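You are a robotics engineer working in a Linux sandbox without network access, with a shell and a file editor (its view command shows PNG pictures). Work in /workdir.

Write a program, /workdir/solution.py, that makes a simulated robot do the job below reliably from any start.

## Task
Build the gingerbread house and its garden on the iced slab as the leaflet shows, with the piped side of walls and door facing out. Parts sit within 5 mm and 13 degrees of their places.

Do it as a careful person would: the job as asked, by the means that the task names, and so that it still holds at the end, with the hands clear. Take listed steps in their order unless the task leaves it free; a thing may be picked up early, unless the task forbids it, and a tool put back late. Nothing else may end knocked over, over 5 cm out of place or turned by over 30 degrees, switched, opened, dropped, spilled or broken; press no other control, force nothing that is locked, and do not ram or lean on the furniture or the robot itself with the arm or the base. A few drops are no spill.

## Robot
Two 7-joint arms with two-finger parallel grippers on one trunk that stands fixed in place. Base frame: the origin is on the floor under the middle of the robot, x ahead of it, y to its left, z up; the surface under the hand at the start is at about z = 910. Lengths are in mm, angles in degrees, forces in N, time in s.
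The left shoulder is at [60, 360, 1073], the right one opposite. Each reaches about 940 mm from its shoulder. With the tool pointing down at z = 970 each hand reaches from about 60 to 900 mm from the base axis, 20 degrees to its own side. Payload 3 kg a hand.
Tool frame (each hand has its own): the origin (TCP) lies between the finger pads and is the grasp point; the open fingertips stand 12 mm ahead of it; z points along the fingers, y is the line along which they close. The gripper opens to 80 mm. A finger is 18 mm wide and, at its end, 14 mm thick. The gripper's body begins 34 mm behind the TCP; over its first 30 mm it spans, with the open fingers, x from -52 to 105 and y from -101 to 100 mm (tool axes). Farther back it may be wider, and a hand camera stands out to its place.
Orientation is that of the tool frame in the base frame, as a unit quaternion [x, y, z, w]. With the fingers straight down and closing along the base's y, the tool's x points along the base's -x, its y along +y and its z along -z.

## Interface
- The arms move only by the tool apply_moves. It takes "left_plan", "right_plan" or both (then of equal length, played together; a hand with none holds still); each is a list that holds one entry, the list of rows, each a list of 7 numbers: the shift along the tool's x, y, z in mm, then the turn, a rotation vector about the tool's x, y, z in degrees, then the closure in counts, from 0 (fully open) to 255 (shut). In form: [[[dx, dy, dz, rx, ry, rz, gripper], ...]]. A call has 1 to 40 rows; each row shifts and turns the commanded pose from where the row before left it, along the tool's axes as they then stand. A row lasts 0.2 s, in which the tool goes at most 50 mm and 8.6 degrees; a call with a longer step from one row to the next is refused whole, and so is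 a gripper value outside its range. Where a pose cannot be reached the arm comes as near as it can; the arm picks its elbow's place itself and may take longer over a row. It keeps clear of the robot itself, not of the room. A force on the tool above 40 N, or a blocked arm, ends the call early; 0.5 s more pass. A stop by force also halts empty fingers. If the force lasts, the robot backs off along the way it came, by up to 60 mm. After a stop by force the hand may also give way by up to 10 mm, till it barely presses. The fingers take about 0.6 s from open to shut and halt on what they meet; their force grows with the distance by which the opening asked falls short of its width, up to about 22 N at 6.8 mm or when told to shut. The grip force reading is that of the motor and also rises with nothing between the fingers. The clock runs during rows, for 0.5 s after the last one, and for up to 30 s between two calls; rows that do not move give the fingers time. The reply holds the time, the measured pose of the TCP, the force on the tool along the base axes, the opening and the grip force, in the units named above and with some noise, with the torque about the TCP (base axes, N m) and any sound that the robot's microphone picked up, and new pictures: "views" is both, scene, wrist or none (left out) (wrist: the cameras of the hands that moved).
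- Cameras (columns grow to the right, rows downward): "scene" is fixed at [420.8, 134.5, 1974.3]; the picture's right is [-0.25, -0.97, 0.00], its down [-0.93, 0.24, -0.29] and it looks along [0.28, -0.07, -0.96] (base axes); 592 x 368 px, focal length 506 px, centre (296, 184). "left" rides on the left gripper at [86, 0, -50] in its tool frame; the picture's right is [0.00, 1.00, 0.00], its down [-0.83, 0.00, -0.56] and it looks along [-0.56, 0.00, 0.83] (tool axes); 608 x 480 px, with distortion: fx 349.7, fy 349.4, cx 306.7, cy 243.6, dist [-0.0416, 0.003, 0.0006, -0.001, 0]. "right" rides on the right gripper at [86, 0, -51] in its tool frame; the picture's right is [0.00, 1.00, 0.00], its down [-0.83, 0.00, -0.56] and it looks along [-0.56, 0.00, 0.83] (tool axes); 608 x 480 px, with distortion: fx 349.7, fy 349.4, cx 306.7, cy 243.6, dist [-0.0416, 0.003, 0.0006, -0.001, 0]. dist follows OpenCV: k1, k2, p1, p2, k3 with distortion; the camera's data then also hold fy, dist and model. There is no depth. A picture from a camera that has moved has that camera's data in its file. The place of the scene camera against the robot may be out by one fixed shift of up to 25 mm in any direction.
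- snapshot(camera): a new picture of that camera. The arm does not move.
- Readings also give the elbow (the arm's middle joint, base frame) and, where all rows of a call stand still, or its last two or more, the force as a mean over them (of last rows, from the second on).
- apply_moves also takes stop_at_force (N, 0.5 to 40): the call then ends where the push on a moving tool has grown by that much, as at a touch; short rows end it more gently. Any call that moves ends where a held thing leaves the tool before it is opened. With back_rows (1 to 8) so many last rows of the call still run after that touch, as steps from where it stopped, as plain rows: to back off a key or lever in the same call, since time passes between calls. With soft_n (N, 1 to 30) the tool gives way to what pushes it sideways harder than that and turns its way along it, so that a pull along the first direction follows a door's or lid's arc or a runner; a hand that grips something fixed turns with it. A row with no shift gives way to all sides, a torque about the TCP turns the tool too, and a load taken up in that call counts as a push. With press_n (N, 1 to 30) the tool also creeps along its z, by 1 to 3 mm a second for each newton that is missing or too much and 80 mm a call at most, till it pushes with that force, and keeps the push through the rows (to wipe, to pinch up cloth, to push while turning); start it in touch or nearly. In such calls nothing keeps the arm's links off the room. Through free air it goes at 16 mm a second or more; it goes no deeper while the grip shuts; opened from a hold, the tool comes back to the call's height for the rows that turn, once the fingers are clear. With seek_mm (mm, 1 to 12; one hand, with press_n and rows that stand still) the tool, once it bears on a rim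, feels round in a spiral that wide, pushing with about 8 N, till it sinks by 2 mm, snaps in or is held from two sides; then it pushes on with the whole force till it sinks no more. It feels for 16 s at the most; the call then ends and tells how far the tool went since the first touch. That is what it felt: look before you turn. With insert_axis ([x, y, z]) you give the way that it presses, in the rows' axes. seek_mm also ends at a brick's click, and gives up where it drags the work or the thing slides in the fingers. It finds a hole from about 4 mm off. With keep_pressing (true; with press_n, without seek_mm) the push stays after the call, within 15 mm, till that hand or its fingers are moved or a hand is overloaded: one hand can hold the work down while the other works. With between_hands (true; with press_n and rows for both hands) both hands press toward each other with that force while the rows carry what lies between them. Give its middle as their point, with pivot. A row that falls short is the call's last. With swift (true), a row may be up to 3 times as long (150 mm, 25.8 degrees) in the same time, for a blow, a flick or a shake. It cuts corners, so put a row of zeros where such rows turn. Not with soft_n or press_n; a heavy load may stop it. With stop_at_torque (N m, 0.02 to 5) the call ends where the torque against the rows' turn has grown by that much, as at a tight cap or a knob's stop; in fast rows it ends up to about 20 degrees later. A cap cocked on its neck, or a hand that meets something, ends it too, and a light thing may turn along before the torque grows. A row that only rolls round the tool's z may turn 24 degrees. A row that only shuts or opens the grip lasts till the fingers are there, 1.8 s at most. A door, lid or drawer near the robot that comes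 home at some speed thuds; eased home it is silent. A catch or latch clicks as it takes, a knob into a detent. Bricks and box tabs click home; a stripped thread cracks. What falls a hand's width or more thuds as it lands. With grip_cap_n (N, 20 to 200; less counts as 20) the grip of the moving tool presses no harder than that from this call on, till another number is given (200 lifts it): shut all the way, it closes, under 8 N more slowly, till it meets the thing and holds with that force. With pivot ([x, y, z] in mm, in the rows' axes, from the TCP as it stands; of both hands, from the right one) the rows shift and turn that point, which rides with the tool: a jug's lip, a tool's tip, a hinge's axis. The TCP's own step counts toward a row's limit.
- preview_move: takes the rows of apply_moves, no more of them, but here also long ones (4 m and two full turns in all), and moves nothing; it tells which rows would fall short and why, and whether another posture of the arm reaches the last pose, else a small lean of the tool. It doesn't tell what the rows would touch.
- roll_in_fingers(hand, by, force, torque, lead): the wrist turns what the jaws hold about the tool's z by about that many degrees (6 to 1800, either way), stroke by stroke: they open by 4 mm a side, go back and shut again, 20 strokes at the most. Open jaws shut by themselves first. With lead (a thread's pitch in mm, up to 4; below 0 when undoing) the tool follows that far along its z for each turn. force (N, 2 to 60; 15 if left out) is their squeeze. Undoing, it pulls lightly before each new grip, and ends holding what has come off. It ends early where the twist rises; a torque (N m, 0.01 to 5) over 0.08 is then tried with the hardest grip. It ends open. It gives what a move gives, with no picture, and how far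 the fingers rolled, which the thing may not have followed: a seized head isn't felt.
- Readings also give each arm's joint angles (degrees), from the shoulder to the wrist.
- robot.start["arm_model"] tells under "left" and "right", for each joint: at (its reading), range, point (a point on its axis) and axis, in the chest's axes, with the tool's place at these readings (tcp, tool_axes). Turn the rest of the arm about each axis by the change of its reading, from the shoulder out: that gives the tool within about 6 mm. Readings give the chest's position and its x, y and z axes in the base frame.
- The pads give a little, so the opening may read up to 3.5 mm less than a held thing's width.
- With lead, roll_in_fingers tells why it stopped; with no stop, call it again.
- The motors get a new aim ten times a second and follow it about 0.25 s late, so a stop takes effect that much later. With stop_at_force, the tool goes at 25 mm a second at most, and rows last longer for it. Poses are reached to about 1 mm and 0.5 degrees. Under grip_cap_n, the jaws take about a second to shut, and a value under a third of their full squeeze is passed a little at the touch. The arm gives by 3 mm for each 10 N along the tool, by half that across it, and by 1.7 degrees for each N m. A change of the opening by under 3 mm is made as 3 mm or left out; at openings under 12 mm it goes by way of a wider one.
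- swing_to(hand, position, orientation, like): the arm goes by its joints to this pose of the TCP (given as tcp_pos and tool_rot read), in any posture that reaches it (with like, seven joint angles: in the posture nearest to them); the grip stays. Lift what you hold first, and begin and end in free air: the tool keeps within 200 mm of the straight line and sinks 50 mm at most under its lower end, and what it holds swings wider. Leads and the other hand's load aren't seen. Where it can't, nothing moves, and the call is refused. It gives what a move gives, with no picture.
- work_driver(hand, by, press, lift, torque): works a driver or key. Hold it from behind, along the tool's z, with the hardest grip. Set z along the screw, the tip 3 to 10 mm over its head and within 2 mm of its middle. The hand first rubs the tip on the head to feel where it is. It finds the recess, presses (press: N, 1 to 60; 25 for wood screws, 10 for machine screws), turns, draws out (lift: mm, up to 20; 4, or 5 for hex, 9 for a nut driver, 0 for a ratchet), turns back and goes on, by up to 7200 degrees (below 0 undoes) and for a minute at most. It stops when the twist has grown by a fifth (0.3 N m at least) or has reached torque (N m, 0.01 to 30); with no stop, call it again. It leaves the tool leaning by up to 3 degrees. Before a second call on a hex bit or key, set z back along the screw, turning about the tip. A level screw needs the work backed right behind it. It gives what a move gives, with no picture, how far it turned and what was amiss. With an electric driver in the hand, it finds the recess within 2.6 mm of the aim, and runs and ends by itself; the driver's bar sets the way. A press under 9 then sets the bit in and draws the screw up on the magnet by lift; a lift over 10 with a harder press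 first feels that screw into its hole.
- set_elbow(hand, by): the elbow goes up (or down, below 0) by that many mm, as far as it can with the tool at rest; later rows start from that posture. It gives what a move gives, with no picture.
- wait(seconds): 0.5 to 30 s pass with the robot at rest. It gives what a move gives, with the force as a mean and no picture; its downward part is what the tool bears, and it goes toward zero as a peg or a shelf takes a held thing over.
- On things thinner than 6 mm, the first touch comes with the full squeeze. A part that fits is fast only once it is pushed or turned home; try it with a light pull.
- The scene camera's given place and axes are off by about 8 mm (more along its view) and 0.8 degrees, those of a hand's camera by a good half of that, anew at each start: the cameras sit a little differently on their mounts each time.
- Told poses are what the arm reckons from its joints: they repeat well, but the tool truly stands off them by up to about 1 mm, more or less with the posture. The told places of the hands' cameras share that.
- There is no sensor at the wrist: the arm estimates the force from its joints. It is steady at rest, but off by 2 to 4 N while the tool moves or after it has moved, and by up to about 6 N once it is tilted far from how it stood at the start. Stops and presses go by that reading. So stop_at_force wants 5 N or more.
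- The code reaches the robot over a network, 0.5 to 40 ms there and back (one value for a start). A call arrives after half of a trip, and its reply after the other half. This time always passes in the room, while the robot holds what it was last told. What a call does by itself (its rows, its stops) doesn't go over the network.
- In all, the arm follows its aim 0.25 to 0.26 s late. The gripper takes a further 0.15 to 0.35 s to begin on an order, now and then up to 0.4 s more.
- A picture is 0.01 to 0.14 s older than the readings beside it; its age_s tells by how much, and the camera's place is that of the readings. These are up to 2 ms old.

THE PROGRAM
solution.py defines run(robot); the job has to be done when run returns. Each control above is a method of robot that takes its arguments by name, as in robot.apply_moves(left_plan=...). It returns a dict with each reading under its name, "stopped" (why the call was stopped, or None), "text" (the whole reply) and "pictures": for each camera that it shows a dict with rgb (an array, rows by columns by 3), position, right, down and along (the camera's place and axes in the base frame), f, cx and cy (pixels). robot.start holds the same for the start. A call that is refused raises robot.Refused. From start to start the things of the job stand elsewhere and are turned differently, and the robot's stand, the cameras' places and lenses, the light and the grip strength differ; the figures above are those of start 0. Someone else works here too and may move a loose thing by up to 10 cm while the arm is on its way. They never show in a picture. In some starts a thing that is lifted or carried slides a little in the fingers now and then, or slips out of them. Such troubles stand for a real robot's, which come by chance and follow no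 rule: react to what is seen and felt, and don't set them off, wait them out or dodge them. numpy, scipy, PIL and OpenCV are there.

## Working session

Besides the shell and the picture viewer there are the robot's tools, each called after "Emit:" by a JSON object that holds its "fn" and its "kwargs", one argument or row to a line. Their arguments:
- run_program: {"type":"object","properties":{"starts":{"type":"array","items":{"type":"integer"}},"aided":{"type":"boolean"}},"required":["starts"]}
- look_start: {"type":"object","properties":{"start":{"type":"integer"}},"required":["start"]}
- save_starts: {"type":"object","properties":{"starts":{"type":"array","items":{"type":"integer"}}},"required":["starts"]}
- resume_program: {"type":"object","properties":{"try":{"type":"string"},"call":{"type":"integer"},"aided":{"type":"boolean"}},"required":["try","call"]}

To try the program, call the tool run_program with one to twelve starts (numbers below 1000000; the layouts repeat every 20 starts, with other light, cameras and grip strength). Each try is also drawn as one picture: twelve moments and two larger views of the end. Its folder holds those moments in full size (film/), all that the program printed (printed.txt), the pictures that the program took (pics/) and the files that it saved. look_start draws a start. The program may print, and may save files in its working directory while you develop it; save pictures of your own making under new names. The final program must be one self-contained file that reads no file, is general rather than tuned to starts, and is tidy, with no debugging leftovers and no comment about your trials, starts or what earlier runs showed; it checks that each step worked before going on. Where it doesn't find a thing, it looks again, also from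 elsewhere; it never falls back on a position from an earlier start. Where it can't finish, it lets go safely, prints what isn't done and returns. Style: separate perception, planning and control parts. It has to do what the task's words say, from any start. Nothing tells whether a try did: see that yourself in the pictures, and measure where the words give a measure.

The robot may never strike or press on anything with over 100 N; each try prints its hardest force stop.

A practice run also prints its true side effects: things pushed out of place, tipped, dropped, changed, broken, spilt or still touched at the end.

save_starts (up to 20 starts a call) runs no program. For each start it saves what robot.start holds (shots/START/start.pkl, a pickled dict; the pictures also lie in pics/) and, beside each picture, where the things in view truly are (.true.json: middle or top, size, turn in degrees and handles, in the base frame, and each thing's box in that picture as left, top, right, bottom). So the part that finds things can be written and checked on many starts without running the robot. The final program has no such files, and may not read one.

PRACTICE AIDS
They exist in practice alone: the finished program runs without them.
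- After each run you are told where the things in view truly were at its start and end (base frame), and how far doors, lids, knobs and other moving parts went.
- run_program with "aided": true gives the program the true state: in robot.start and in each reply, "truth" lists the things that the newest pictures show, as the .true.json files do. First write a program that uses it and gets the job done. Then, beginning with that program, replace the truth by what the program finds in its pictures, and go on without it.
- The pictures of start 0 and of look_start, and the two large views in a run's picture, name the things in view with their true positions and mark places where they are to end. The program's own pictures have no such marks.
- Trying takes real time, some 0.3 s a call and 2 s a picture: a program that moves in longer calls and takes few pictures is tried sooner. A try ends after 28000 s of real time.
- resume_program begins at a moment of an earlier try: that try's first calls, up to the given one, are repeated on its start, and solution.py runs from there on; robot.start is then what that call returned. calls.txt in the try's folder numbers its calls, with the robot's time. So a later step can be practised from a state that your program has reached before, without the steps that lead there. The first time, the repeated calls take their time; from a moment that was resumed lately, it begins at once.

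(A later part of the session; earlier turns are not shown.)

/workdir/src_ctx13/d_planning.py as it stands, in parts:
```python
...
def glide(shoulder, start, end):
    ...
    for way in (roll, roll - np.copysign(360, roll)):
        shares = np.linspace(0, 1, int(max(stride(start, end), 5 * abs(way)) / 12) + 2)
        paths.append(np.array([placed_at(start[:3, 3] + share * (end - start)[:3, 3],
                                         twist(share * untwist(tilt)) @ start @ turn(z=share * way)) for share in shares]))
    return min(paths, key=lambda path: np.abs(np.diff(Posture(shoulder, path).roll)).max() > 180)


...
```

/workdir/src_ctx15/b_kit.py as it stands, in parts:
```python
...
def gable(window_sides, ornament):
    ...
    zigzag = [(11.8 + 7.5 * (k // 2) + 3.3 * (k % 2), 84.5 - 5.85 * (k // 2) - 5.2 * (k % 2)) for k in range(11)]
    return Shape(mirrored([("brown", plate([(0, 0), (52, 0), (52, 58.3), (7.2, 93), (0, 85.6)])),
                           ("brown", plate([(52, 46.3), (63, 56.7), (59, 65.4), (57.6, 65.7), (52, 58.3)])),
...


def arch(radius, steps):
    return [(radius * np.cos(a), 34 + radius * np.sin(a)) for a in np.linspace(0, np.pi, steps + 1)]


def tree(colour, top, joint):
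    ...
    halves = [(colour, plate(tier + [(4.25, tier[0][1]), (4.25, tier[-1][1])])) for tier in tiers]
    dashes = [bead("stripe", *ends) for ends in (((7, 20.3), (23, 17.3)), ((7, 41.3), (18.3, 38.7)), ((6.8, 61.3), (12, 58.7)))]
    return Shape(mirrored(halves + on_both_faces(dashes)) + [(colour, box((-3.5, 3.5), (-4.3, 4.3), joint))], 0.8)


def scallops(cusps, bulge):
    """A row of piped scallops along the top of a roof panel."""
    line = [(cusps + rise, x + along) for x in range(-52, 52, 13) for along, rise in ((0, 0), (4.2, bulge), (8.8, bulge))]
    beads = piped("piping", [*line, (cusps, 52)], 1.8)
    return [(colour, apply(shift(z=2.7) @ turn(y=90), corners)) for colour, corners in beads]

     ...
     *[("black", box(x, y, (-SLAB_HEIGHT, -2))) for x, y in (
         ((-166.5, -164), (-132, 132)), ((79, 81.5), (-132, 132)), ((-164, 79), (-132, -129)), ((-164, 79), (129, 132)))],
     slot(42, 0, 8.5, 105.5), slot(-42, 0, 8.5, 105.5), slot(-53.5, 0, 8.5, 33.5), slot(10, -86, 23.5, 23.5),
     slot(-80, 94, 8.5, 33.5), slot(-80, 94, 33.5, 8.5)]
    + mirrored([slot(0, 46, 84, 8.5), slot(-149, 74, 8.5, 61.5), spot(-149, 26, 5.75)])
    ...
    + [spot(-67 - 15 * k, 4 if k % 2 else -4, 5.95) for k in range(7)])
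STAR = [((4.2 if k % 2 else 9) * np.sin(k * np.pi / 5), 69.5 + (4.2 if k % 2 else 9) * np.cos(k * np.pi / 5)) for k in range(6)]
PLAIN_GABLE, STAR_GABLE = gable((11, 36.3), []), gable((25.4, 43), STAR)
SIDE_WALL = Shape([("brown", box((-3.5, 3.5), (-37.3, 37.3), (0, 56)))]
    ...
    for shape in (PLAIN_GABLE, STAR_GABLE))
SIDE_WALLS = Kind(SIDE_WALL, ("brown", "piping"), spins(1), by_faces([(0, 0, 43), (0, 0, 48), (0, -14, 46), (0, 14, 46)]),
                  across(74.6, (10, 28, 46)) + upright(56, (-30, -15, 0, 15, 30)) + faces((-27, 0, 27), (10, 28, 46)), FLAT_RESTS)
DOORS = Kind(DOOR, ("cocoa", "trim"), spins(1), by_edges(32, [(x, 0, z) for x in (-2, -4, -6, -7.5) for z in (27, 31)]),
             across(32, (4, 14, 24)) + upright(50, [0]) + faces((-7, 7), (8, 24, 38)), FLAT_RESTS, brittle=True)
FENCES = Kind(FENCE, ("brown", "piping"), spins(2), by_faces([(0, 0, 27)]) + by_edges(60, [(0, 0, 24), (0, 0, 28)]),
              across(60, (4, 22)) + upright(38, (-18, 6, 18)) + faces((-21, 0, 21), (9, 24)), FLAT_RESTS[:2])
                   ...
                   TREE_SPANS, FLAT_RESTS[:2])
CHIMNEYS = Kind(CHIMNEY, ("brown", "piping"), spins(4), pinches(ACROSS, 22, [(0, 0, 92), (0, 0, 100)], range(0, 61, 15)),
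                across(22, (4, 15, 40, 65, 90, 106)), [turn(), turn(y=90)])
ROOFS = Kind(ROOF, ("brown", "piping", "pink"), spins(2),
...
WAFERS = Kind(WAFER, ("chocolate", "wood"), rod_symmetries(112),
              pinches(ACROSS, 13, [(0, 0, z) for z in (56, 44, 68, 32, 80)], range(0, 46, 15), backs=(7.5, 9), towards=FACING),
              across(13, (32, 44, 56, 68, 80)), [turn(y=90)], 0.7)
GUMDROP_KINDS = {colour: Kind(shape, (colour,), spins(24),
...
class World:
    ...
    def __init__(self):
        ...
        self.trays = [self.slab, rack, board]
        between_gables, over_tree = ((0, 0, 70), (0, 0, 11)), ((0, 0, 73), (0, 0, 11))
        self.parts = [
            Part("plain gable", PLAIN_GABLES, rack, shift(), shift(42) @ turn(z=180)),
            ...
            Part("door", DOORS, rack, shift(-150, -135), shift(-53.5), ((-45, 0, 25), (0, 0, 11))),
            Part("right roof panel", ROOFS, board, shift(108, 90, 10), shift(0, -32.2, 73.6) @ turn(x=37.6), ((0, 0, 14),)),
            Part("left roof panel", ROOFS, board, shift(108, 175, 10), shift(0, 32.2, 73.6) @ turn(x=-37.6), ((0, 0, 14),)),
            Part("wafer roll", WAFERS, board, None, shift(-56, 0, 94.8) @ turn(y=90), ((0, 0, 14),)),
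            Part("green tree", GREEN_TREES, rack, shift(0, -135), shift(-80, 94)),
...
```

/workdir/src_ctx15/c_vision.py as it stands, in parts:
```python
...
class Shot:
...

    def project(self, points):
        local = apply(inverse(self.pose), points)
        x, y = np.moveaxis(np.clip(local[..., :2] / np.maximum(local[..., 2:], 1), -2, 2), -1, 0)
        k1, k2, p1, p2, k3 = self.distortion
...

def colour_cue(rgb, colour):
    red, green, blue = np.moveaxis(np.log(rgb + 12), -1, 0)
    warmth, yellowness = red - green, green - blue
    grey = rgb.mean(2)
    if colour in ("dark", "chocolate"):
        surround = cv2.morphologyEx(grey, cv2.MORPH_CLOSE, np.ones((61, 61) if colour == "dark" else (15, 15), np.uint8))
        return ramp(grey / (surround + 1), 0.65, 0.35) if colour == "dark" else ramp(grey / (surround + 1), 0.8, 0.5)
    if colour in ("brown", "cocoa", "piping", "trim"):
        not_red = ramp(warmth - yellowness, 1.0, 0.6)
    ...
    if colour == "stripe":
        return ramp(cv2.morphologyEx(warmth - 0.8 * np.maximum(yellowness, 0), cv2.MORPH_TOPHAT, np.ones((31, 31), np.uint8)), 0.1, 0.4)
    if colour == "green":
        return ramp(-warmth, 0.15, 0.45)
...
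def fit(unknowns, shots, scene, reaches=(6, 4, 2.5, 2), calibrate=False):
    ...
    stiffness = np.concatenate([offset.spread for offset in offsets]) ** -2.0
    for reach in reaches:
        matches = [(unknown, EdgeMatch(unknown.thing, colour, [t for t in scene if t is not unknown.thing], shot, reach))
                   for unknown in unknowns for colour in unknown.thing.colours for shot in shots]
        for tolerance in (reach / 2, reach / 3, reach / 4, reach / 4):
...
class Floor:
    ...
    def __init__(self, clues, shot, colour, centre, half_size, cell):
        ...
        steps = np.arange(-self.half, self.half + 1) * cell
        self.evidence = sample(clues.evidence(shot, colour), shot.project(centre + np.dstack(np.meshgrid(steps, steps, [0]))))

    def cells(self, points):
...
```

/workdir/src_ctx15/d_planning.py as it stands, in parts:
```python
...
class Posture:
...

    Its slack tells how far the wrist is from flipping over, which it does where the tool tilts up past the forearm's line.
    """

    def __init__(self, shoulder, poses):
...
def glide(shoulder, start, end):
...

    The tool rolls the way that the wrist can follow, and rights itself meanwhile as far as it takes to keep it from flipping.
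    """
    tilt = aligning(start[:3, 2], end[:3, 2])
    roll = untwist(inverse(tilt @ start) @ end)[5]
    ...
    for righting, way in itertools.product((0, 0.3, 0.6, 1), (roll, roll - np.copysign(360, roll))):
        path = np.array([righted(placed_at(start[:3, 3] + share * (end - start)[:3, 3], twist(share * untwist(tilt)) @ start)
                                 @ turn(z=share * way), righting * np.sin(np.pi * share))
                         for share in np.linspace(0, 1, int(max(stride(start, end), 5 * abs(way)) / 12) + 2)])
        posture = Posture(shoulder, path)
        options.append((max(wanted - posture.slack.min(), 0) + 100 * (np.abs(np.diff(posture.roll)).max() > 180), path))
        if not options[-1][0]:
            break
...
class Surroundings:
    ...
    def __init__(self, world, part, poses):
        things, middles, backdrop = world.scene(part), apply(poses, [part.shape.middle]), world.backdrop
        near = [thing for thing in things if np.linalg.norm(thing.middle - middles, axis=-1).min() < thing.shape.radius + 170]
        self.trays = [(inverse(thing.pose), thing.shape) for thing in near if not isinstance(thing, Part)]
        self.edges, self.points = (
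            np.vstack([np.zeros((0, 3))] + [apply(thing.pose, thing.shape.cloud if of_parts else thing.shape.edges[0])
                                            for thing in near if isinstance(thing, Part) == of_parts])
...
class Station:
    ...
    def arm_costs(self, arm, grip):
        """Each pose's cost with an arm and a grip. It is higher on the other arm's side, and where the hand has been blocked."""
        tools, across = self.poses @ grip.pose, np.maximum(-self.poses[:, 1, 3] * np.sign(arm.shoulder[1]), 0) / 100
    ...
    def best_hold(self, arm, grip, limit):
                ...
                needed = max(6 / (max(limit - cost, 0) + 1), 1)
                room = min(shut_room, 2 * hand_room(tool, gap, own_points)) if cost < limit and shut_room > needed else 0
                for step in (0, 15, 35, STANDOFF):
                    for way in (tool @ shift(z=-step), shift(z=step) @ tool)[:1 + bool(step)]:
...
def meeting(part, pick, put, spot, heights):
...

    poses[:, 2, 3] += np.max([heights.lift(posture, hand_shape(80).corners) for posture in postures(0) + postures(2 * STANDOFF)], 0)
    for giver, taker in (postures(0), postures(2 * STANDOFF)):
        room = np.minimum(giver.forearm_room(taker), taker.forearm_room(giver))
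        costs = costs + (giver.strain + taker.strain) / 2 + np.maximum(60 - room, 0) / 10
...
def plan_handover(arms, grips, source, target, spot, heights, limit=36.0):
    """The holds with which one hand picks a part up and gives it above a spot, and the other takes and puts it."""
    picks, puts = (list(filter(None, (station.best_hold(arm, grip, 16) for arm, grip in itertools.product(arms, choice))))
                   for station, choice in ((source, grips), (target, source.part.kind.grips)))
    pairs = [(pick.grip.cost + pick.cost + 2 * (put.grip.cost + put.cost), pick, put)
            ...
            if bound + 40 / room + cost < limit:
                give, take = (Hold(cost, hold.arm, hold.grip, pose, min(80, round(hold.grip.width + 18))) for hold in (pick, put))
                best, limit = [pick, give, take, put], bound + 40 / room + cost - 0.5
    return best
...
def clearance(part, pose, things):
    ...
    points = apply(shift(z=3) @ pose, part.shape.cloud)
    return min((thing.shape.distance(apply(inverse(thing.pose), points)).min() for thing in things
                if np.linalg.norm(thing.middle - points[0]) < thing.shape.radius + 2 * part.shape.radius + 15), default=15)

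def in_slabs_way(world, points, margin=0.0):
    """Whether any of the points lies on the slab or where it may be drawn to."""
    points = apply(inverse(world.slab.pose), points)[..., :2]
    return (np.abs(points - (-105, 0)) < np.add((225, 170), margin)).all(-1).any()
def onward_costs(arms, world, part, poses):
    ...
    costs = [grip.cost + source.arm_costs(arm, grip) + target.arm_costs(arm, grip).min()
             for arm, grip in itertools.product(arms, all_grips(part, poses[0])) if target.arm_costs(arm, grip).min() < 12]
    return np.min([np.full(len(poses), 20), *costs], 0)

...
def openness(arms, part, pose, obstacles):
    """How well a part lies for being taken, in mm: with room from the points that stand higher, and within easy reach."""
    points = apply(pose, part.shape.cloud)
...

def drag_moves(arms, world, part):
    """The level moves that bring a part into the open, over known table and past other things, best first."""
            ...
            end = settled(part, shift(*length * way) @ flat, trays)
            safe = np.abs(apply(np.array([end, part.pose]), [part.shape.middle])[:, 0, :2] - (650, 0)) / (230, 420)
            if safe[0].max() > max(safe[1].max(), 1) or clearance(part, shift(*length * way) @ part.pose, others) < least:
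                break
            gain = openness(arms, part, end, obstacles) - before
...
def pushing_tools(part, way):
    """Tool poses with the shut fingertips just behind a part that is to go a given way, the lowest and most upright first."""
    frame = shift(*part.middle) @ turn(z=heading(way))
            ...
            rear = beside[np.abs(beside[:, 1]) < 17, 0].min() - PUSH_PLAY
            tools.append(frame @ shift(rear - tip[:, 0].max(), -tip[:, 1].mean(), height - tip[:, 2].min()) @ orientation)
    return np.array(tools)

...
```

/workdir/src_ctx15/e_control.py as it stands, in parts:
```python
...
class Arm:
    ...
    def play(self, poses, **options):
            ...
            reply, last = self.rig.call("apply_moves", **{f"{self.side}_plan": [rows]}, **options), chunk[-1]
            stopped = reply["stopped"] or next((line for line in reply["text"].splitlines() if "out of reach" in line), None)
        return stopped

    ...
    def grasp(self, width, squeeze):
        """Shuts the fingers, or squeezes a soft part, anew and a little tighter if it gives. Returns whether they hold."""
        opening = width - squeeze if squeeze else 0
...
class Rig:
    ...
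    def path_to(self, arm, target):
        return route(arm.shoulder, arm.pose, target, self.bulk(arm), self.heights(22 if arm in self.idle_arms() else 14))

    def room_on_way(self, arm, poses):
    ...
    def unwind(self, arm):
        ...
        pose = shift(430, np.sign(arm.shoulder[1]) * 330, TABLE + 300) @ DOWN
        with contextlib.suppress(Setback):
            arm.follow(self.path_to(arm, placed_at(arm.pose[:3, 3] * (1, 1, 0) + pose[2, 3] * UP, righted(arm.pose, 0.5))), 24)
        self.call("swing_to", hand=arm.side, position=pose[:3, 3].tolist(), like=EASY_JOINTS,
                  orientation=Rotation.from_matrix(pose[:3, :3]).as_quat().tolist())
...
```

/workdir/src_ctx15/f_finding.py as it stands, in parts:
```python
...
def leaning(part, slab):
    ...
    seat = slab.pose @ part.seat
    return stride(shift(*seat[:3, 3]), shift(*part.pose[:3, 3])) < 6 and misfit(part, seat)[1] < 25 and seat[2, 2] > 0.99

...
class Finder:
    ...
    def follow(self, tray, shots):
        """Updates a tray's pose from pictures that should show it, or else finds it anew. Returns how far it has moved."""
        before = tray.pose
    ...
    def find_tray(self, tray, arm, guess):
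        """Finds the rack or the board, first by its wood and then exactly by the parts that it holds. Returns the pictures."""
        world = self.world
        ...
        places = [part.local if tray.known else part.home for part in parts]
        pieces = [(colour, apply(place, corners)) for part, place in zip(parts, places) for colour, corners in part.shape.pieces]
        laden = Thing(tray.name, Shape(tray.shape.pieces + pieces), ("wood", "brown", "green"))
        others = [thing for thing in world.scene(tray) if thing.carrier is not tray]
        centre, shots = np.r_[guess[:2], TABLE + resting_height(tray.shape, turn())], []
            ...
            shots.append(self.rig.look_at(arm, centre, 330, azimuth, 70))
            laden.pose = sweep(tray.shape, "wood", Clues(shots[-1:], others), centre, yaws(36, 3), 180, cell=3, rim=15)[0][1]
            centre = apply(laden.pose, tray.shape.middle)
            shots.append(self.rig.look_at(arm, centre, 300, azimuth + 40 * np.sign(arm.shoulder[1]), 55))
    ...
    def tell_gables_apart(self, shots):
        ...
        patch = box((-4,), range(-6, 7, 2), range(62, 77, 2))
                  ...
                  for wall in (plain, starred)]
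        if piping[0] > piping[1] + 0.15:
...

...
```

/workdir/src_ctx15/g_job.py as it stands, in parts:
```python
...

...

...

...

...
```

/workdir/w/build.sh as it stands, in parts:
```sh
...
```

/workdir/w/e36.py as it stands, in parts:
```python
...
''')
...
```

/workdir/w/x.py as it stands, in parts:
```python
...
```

```bash
cd /workdir/w; cat > e39.py <<'EOF'
from sub import *
K,V,P,C,F,J='b_kit.py','c_vision.py','d_planning.py','e_control.py','f_finding.py','g_job.py'
between(K,'''    return Shape(mirrored([("brown", plate([(0, 0), (52, 0)''','\n\ndef arch(','''    wall = [("brown", plate([(0, 0), (52, 0), (52, 58.3), (7.2, 93), (0, 85.6)])),
            ("brown", plate([(52, 46.3), (63, 56.7), (59, 65.4), (57.6, 65.7), (52, 58.3)]))]
    piping = [window(window_sides, (23.4, 45.2)), *piped("piping", zigzag), *piped("piping", ornament, 1.8)]
    return Shape(mirrored(wall + piping), 0.9)
''')
sub(K,'''    dashes = [bead("stripe", *ends) for ends in (((7, 20.3), (23, 17.3)), ((7, 41.3), (18.3, 38.7)), ((6.8, 61.3), (12, 58.7)))]
''','''    dashes = [bead("stripe", *ends)
              for ends in (((7, 20.3), (23, 17.3)), ((7, 41.3), (18.3, 38.7)), ((6.8, 61.3), (12, 58.7)))]
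''')
sub(K,'''    line = [(cusps + rise, x + along) for x in range(-52, 52, 13) for along, rise in ((0, 0), (4.2, bulge), (8.8, bulge))]
''','''    line = [(cusps + rise, x + along)
            for x in range(-52, 52, 13) for along, rise in ((0, 0), (4.2, bulge), (8.8, bulge))]
''')
sub(K,'''         ((-166.5, -164), (-132, 132)), ((79, 81.5), (-132, 132)), ((-164, 79), (-132, -129)), ((-164, 79), (129, 132)))],
''','''         ((-166.5, -164), (-132, 132)), ((79, 81.5), (-132, 132)),
         ((-164, 79), (-132, -129)), ((-164, 79), (129, 132)))],
''')
between(K,'STAR = [','PLAIN_GABLE, STAR_GABLE =','''HALF_STAR = [(radius * np.sin(k * np.pi / 5), 69.5 + radius * np.cos(k * np.pi / 5))
             for k, radius in enumerate((9, 4.2) * 3)]
''')
sub(K,'gable((25.4, 43), STAR)','gable((25.4, 43), HALF_STAR)')
between(K,'SIDE_WALLS = Kind(','DOORS = ','''SIDE_WALLS = Kind(SIDE_WALL, ("brown", "piping"), spins(1),
                  by_faces([(0, 0, 43), (0, 0, 48), (0, -14, 46), (0, 14, 46)]),
                  across(74.6, (10, 28, 46)) + upright(56, (-30, -15, 0, 15, 30)) + faces((-27, 0, 27), (10, 28, 46)),
                  FLAT_RESTS)
''')
sub(K,'''spins(4), pinches(ACROSS, 22, [(0, 0, 92)''','''spins(4),
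                pinches(ACROSS, 22, [(0, 0, 92)''')
sub(K,'''range(0, 46, 15), backs=(7.5, 9), towards=FACING),''','''range(0, 46, 15), backs=(7.5, 9),
                      towards=FACING),''')
sub(K,'''        between_gables, over_tree = ((0, 0, 70), (0, 0, 11)), ((0, 0, 73), (0, 0, 11))
''','''        between_gables, over_tree, on_top = ((0, 0, 70), (0, 0, 11)), ((0, 0, 73), (0, 0, 11)), ((0, 0, 14),)
''')
sub(K,'turn(x=37.6), ((0, 0, 14),)),','turn(x=37.6), on_top),')
sub(K,'turn(x=-37.6), ((0, 0, 14),)),','turn(x=-37.6), on_top),')
sub(K,'turn(y=90), ((0, 0, 14),)),','turn(y=90), on_top),')

sub(V,'''def colour_cue(rgb, colour):
''','''def colour_cue(rgb, colour):
    """Judges the pixels of a white-balanced picture by ratios of their channels, which shade hardly changes."""
''')
between(V,'        surround = cv2.morphologyEx(grey','    if colour in ("brown", "cocoa"','''        width, ends = (61, (0.65, 0.35)) if colour == "dark" else (15, (0.8, 0.5))
        return ramp(grey / (cv2.morphologyEx(grey, cv2.MORPH_CLOSE, np.ones((width, width), np.uint8)) + 1), *ends)
''')
sub(V,'''        return ramp(cv2.morphologyEx(warmth - 0.8 * np.maximum(yellowness, 0), cv2.MORPH_TOPHAT, np.ones((31, 31), np.uint8)), 0.1, 0.4)
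''','''        redness = warmth - 0.8 * np.maximum(yellowness, 0)
        return ramp(cv2.morphologyEx(redness, cv2.MORPH_TOPHAT, np.ones((31, 31), np.uint8)), 0.1, 0.4)
''')
sub(V,'''    def project(self, points):
''','''    def project(self, points):
        """The pixels at which points of the base frame show."""
''')
sub(V,'''    for reach in reaches:
        matches = [(unknown, EdgeMatch(unknown.thing, colour, [t for t in scene if t is not unknown.thing], shot, reach))
''','''    others = {unknown: [thing for thing in scene if thing is not unknown.thing] for unknown in unknowns}
    for reach in reaches:
        matches = [(unknown, EdgeMatch(unknown.thing, colour, others[unknown], shot, reach))
''')
sub(V,'''        self.evidence = sample(clues.evidence(shot, colour), shot.project(centre + np.dstack(np.meshgrid(steps, steps, [0]))))
''','''        grid = centre + np.dstack(np.meshgrid(steps, steps, [0]))
        self.evidence = sample(clues.evidence(shot, colour), shot.project(grid))
''')

sub(P,"    Its slack tells how far the wrist is from flipping over, which it does where the tool tilts up past the forearm's line.\n",
"    Its slack tells how far the wrist is from flipping over, which it does where the tool tilts up\n    past the forearm's line.\n")
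sub(P,"    The tool rolls the way that the wrist can follow, and rights itself meanwhile as far as it takes to keep it from flipping.\n",
"    The tool rolls the way that the wrist can follow, and rights itself meanwhile as far as it takes\n    to keep the wrist from flipping.\n")
between(P,'        path = np.array([righted(placed_at(start','        posture = Posture(shoulder, path)\n        options.append','''        shares = np.linspace(0, 1, int(max(stride(start, end), 5 * abs(way)) / 12) + 2)
        turns = [twist(share * untwist(tilt)) @ start @ turn(z=share * way) for share in shares]
        path = np.array([righted(placed_at((start + share * (end - start))[:3, 3], turned),
                                 righting * np.sin(np.pi * share)) for share, turned in zip(shares, turns)])
''')
sub(P,'''        options.append((max(wanted - posture.slack.min(), 0) + 100 * (np.abs(np.diff(posture.roll)).max() > 180), path))
''','''        past_stop = np.abs(np.diff(posture.roll)).max() > 180
        options.append((max(wanted - posture.slack.min(), 0) + 100 * past_stop, path))
''')
sub(P,'''        near = [thing for thing in things if np.linalg.norm(''','''        near = [thing for thing in things
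                if np.linalg.norm(''')
sub(P,'''"""Each pose's cost with an arm and a grip. It is higher on the other arm's side, and where the hand has been blocked."""''',
'''"""Each pose's cost with an arm and a grip: higher on the other arm's side, and where a hand was blocked."""''')
sub(P,'''                room = min(shut_room, 2 * hand_room(tool, gap, own_points)) if cost < limit and shut_room > needed else 0
''','''                if cost >= limit or shut_room <= needed:
                    continue
                room = min(shut_room, 2 * hand_room(tool, gap, own_points))
''')
sub(P,'''    poses[:, 2, 3] += np.max([heights.lift(posture, hand_shape(80).corners) for posture in postures(0) + postures(2 * STANDOFF)], 0)
''','''    poses[:, 2, 3] += np.max([heights.lift(posture, hand_shape(80).corners)
                              for posture in postures(0) + postures(2 * STANDOFF)], 0)
''')
sub(P,'''    picks, puts = (list(filter(None, (station.best_hold(arm, grip, 16) for arm, grip in itertools.product(arms, choice))))
''','''    picks, puts = ([hold for arm in arms for grip in choice if (hold := station.best_hold(arm, grip, 16))]
''')
sub(P,'''min(80, round(hold.grip.width + 18))) for hold in (pick, put))''','''min(80, round(hold.grip.width + 18)))
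                              for hold in (pick, put))''')
between(P,'    return min((thing.shape.distance(apply(inverse(thing.pose), points)).min() for thing in things','\n\ndef in_slabs_way','''    near = [thing for thing in things
            if np.linalg.norm(thing.middle - points[0]) < thing.shape.radius + 2 * part.shape.radius + 15]
    return min((thing.shape.distance(apply(inverse(thing.pose), points)).min() for thing in near), default=15)
''')
sub(P,'''all_grips(part, poses[0])) if target.arm_costs''','''all_grips(part, poses[0]))
             if target.arm_costs''')
sub(P,'"""How well a part lies for being taken, in mm: with room from the points that stand higher, and within easy reach."""','"""How well a part lies for being taken, in mm: with room from what stands higher, and within easy reach."""')
sub(P,'''            safe = np.abs(apply(np.array([end, part.pose]), [part.shape.middle])[:, 0, :2] - (650, 0)) / (230, 420)
            if safe[0].max() > max(safe[1].max(), 1) or clearance(part, shift(*length * way) @ part.pose, others) < least:
''','''            blocked = clearance(part, shift(*length * way) @ part.pose, others) < least
            if blocked or outlying(apply(end, part.shape.middle)) > max(outlying(part.middle), 1):
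''')
sub(P,'''def drag_moves(arms''','''def outlying(point):
    """Below 1 well within the table and the arms' reach, and growing outwards."""
    return (np.abs(point[:2] - (650, 0)) / (230, 420)).max()


def drag_moves(arms''')
sub(P,'"""Tool poses with the shut fingertips just behind a part that is to go a given way, the lowest and most upright first."""','"""Tool poses with the shut fingertips just behind a part that is to go a way, low and upright ones first."""')
sub(P,'''            tools.append(frame @ shift(rear - tip[:, 0].max(), -tip[:, 1].mean(), height - tip[:, 2].min()) @ orientation)
''','''            place = shift(rear - tip[:, 0].max(), -tip[:, 1].mean(), height - tip[:, 2].min())
            tools.append(frame @ place @ orientation)
''')

sub(C,'''            stopped = reply["stopped"] or next((line for line in reply["text"].splitlines() if "out of reach" in line), None)
''','''            shortfalls = (line for line in reply["text"].splitlines() if "out of reach" in line)
            stopped = reply["stopped"] or next(shortfalls, None)
''')
sub(C,'"""Shuts the fingers, or squeezes a soft part, anew and a little tighter if it gives. Returns whether they hold."""','"""Shuts the fingers, or squeezes a soft part, a little tighter while it gives. Returns whether they hold."""')
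sub(C,'''        return route(arm.shoulder, arm.pose, target, self.bulk(arm), self.heights(22 if arm in self.idle_arms() else 14))
''','''        margin = 22 if arm in self.idle_arms() else 14
        return route(arm.shoulder, arm.pose, target, self.bulk(arm), self.heights(margin))
''')
sub(C,'''        with contextlib.suppress(Setback):
            arm.follow(self.path_to(arm, placed_at(arm.pose[:3, 3] * (1, 1, 0) + pose[2, 3] * UP, righted(arm.pose, 0.5))), 24)
''','''        raised = placed_at((*arm.pose[:2, 3], pose[2, 3]), righted(arm.pose, 0.5))
        with contextlib.suppress(Setback):
            arm.follow(self.path_to(arm, raised), 24)
''')

sub(F,'''    return stride(shift(*seat[:3, 3]), shift(*part.pose[:3, 3])) < 6 and misfit''','''    return np.linalg.norm((part.pose - seat)[:3, 3]) < 6 and misfit''')
sub(F,'''"""Updates a tray's pose from pictures that should show it, or else finds it anew. Returns how far it has moved."""''','''"""Updates a tray's pose from pictures that should show it, or else finds it anew. Returns how far it moved."""''')
sub(F,'"""Finds the rack or the board, first by its wood and then exactly by the parts that it holds. Returns the pictures."""','"""Finds the rack or the board, first by its wood and then exactly by its parts. Returns the pictures."""')
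sub(F,'''        pieces = [(colour, apply(place, corners)) for part, place in zip(parts, places) for colour, corners in part.shape.pieces]
''','''        pieces = [(colour, apply(place, corners))
                  for part, place in zip(parts, places) for colour, corners in part.shape.pieces]
''')
sub(F,'''            laden.pose = sweep(tray.shape, "wood", Clues(shots[-1:], others), centre, yaws(36, 3), 180, cell=3, rim=15)[0][1]
''','''            clues = Clues(shots[-1:], others)
            laden.pose = sweep(tray.shape, "wood", clues, centre, yaws(36, 3), 180, cell=3, rim=15)[0][1]
''')
sub(F,'''        piping = [np.mean([sample(shot.cue("piping"), shot.project(apply(wall.pose, patch))[None]) for shot in shots[-2:]])
                  for wall in (plain, starred)]
''','''        piping = [np.mean([sample(shot.cue("piping"), shot.project(apply(wall.pose, patch))[None])
                           for shot in shots[-2:]]) for wall in (plain, starred)]
''')
sub(F,'''            found.append(sweep(part.shape, colour, clues, apply(pose, part.shape.middle), nearby, 9, range(-8, 9, 4))[0])
''','''            middle = apply(pose, part.shape.middle)
            found.append(sweep(part.shape, colour, clues, middle, nearby, 9, range(-8, 9, 4))[0])
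''')
sub(F,'''        if (support > SURE and np.linalg.norm(part.middle - point) < 6) or (support > LIKELY and stride(thought, part.pose) < 12):
''','''        near, unmoved = np.linalg.norm(part.middle - point) < 6, stride(thought, part.pose) < 12
        if (near and support > SURE) or (unmoved and support > LIKELY):
''')

sub(J,'''                *settings[:-4], ("push the slab back", self.slab.push_back), ("check the house", self.review, parts[:-4]),
                *settings[-4:], ("check all parts", self.review, parts)]''','''                *settings[:-4],
                ("push the slab back", self.slab.push_back),
                ("check the house", self.review, parts[:-4]),
                *settings[-4:],
                ("check all parts", self.review, parts)]''')
sub(J,'''        return plan if plan or part.kind.brittle else plan_handover(arms, grips, source, target, spot, self.rig.heights(22))
''','''        if plan or part.kind.brittle:
            return plan
        return plan_handover(arms, grips, source, target, spot, self.rig.heights(22))
''')
sub(J,'''            drawn = [self.slab.draw_near(part.seat), part.carrier is self.world.rack and self.rack.draw_near(part.local)]
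            if any(drawn):
''','''            slab_drawn = self.slab.draw_near(part.seat)
            rack_drawn = part.carrier is self.world.rack and self.rack.draw_near(part.local)
            if slab_drawn or rack_drawn:
''')
sub(J,'''        for part in [part for part in parts if not (part.known and seated(part, slab) and self.finder.in_place(part, shots))]:
''','''        amiss = [part for part in parts if not (part.known and seated(part, slab) and self.finder.in_place(part, shots))]
        for part in amiss:
''')
sub(J,'''    def set_in(self):
''','''    def set_in(self):
        """Lowers the part into its seat, lets go, and checks that it stands there."""
''')
sub(J,'''    def build(self):
''','''    def build(self):
        """Does the steps till one fails for good, clears up, and tells what is left."""
''')
EOF
python e39.py; cd ..; w/build.sh; awk 'length>120{print FILENAME":"FNR": "$0}' src/*.py | cut -c1-200; python - <<'EOF'
import re
s=open('/workdir/solution.py').read()
print([s[:m.start()].count('\n') for m in re.finditer(r'\n{4,}',s)],[s[:m.start()].count('\n') for m in re.finditer(r'[^\n]\n\n?(def|class|# ---)',s) if s[m.start()-3:m.start()+1].strip('-') and not s[s.rfind('\n',0,m.start())+1]in '@#'], repr(s[-60:]))
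EOF
```

```text
2514 solution.py
src/g_job.py:412:         amiss = [part for part in parts if not (part.known and seated(part, slab) and self.finder.in_place(part, shots))]
[533] [16] '.install(part)\n\n\ndef run(robot):\n    Builder(robot).build()\n'
```

```bash
cd /workdir/w; cat > e40.py <<'EOF'
from sub import *
import glob
sub('g_job.py','''        amiss = [part for part in parts if not (part.known and seated(part, slab) and self.finder.in_place(part, shots))]
''','''        amiss = [part for part in parts
                 if not (part.known and seated(part, slab) and self.finder.in_place(part, shots))]
''')
F=sorted(glob.glob('/workdir/src/[a-y]_*.py'))
for f in F:
    s=open(f).read().strip('\n');open(f,'w').write(s+('\n' if f==F[-1] else '\n\n\n'))
EOF
python e40.py; cd ..; w/build.sh; python - <<'EOF'
import re
s=open('/workdir/solution.py').read()
print([s[:m.start()].count('\n') for m in re.finditer(r'\n{4,}',s)], max(map(len,s.splitlines())))
EOF
sed -n 525,540p solution.py; cd w; head -12 mc.py; python t14.py 0 14 | cut -c1-200; cat t40.py | head -30
```

```text
2514 solution.py
[] 120
        return [thing for thing in self.trays + self.parts if thing.known and thing not in left_out]

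    def load(self, carrier):
        return [part for part in self.parts if part.carrier is carrier]

    def slots(self, tray):
        """The shapes and places of the parts for which a tray has slots."""
        if tray is self.slab:
            return [(part.shape, part.seat) for part in self.parts]
        return [(part.shape, part.home) for part in self.parts if part.tray is tray and part.home is not None]


# --------------------------------------------------------------------------------------------
# Perception: pictures, colours, coarse search and edge fitting
# --------------------------------------------------------------------------------------------

"mc.py gen seed n : drops with MuJoCo -> drops/*.pkl ;  mc.py plan files : the recovery logic on them"
from t14 import *
import mujoco,os
def physics(w,part,vel=(0,0,0),spin=(0,0,0),T=2.5,push=None):
    assets=[];bodies=[]
    def geoms(t,pose):
        out=''
        for c,k in itertools.compress(t.shape.pieces,t.shape.solid):
            if c=='dark' or np.linalg.norm(apply(t.pose,k).mean(0)-part.middle)>420: continue
            n=f'm{len(assets)}';assets.append(f'<mesh name="{n}" vertex="{" ".join(f"{x/1000:.6f}" for x in apply(pose,k).ravel())}"/>')
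            out+=f'<geom type="mesh" mesh="{n}"/>'
        return out
0 [-8.  8.] r16 [0. 0.] r20 l1.6 l0.0 l0.0 l0.0 r0.0 l4.1 r1.8 r5.3 r9.2 l0.2 l1.2 r5.6 r4.4 r2.6 l0.5 l1.0 r0.9 r0.2 12s
14 [-56.  16.] r21 [0. 0.] r33 l1.1 l0.0 l0.0 l0.1 r0.0 l4.2 r1.7 r7.5 r8.7 l0.0 l1.2 r5.6 r4.4 r2.6 l0.4 l1.0 r1.0 r0.3 11s
"slack of plans: natural gumdrop cases from runs, and layouts"
from t14 import *
from ds import state_world,ARMS
import os

def desc(w,p,pl,up=HOVER):
    if not pl: return 'NONE'
    if len(pl)>2: return 'H'
    a,b=pl;sh=a.arm.shoulder
    pts=np.vstack([hand_points(a.grip.width),apply(inverse(a.grip.pose),p.shape.cloud)])
    path=route(sh,shift(z=HOVER)@a.tool,shift(z=up)@b.tool,pts,HeightMap(w.scene(p)+[w.backdrop],14,TABLE+50));P=Posture(sh,path)
    e=Posture(sh,[a.tool,b.tool])
    return f'{show(pl)}'+(f'[{e.slack[0]:.0f},{P.slack.min():.0f},{e.slack[1]:.0f}]' if min(P.slack.min(),e.slack.min())<34 else '')+('ROLL' if np.abs(P.roll+45).max()>158 else '')
if sys.argv[1]=='gum':
    seen=set()
    for f in sorted(glob.glob('/workdir/runs/0[23]*/st*.pkl')):
        d=pickle.load(open(f,'rb'));run=f.split('/')[-2]
        if not(d['what'].startswith('ready') and 'gum' in d['what']) or (int(run.split('start')[1])%20,d['what']) in seen: continue
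        seen.add((int(run.split('start')[1])%20,d['what']))
        w=state_world(run,d['call']);p=[q for q in w.parts if q.name in d['what']][0]
        if not p.known or (p.pose[2,2]>.9 and not in_slabs_way(w,apply(p.pose,p.shape.corners))): continue
        print(run,p.name,p.middle,p.pose[:3,2],desc(w,p,plan(w,ARMS,p,parking_for(ARMS,w,p,p.kind.rests[0],True))),flush=True)
else:
  for i in map(int,sys.argv[1:]):
    w,arms=world_true(i);o=[];wf=w.parts[8]
    if in_slabs_way(w,apply(wf.pose,wf.shape.corners)):
        tr=plan(w,arms,wf,parking_for(arms,w,wf,wf.kind.rests[0],True));o.append('park '+desc(w,wf,tr))
        if tr: wf.pose=tr[-1].part
    drawn(w,arms,[])
    for p in w.parts:
```

```bash
cd /workdir; w/build.sh; rm -r src_ctx15; cp -r src src_ctx15; cp solution.py w/clean_v1.py; md5sum solution.py
```

```text
2514 solution.py
b3c1f31b93273733d7be90d45cce4d51  solution.py
```

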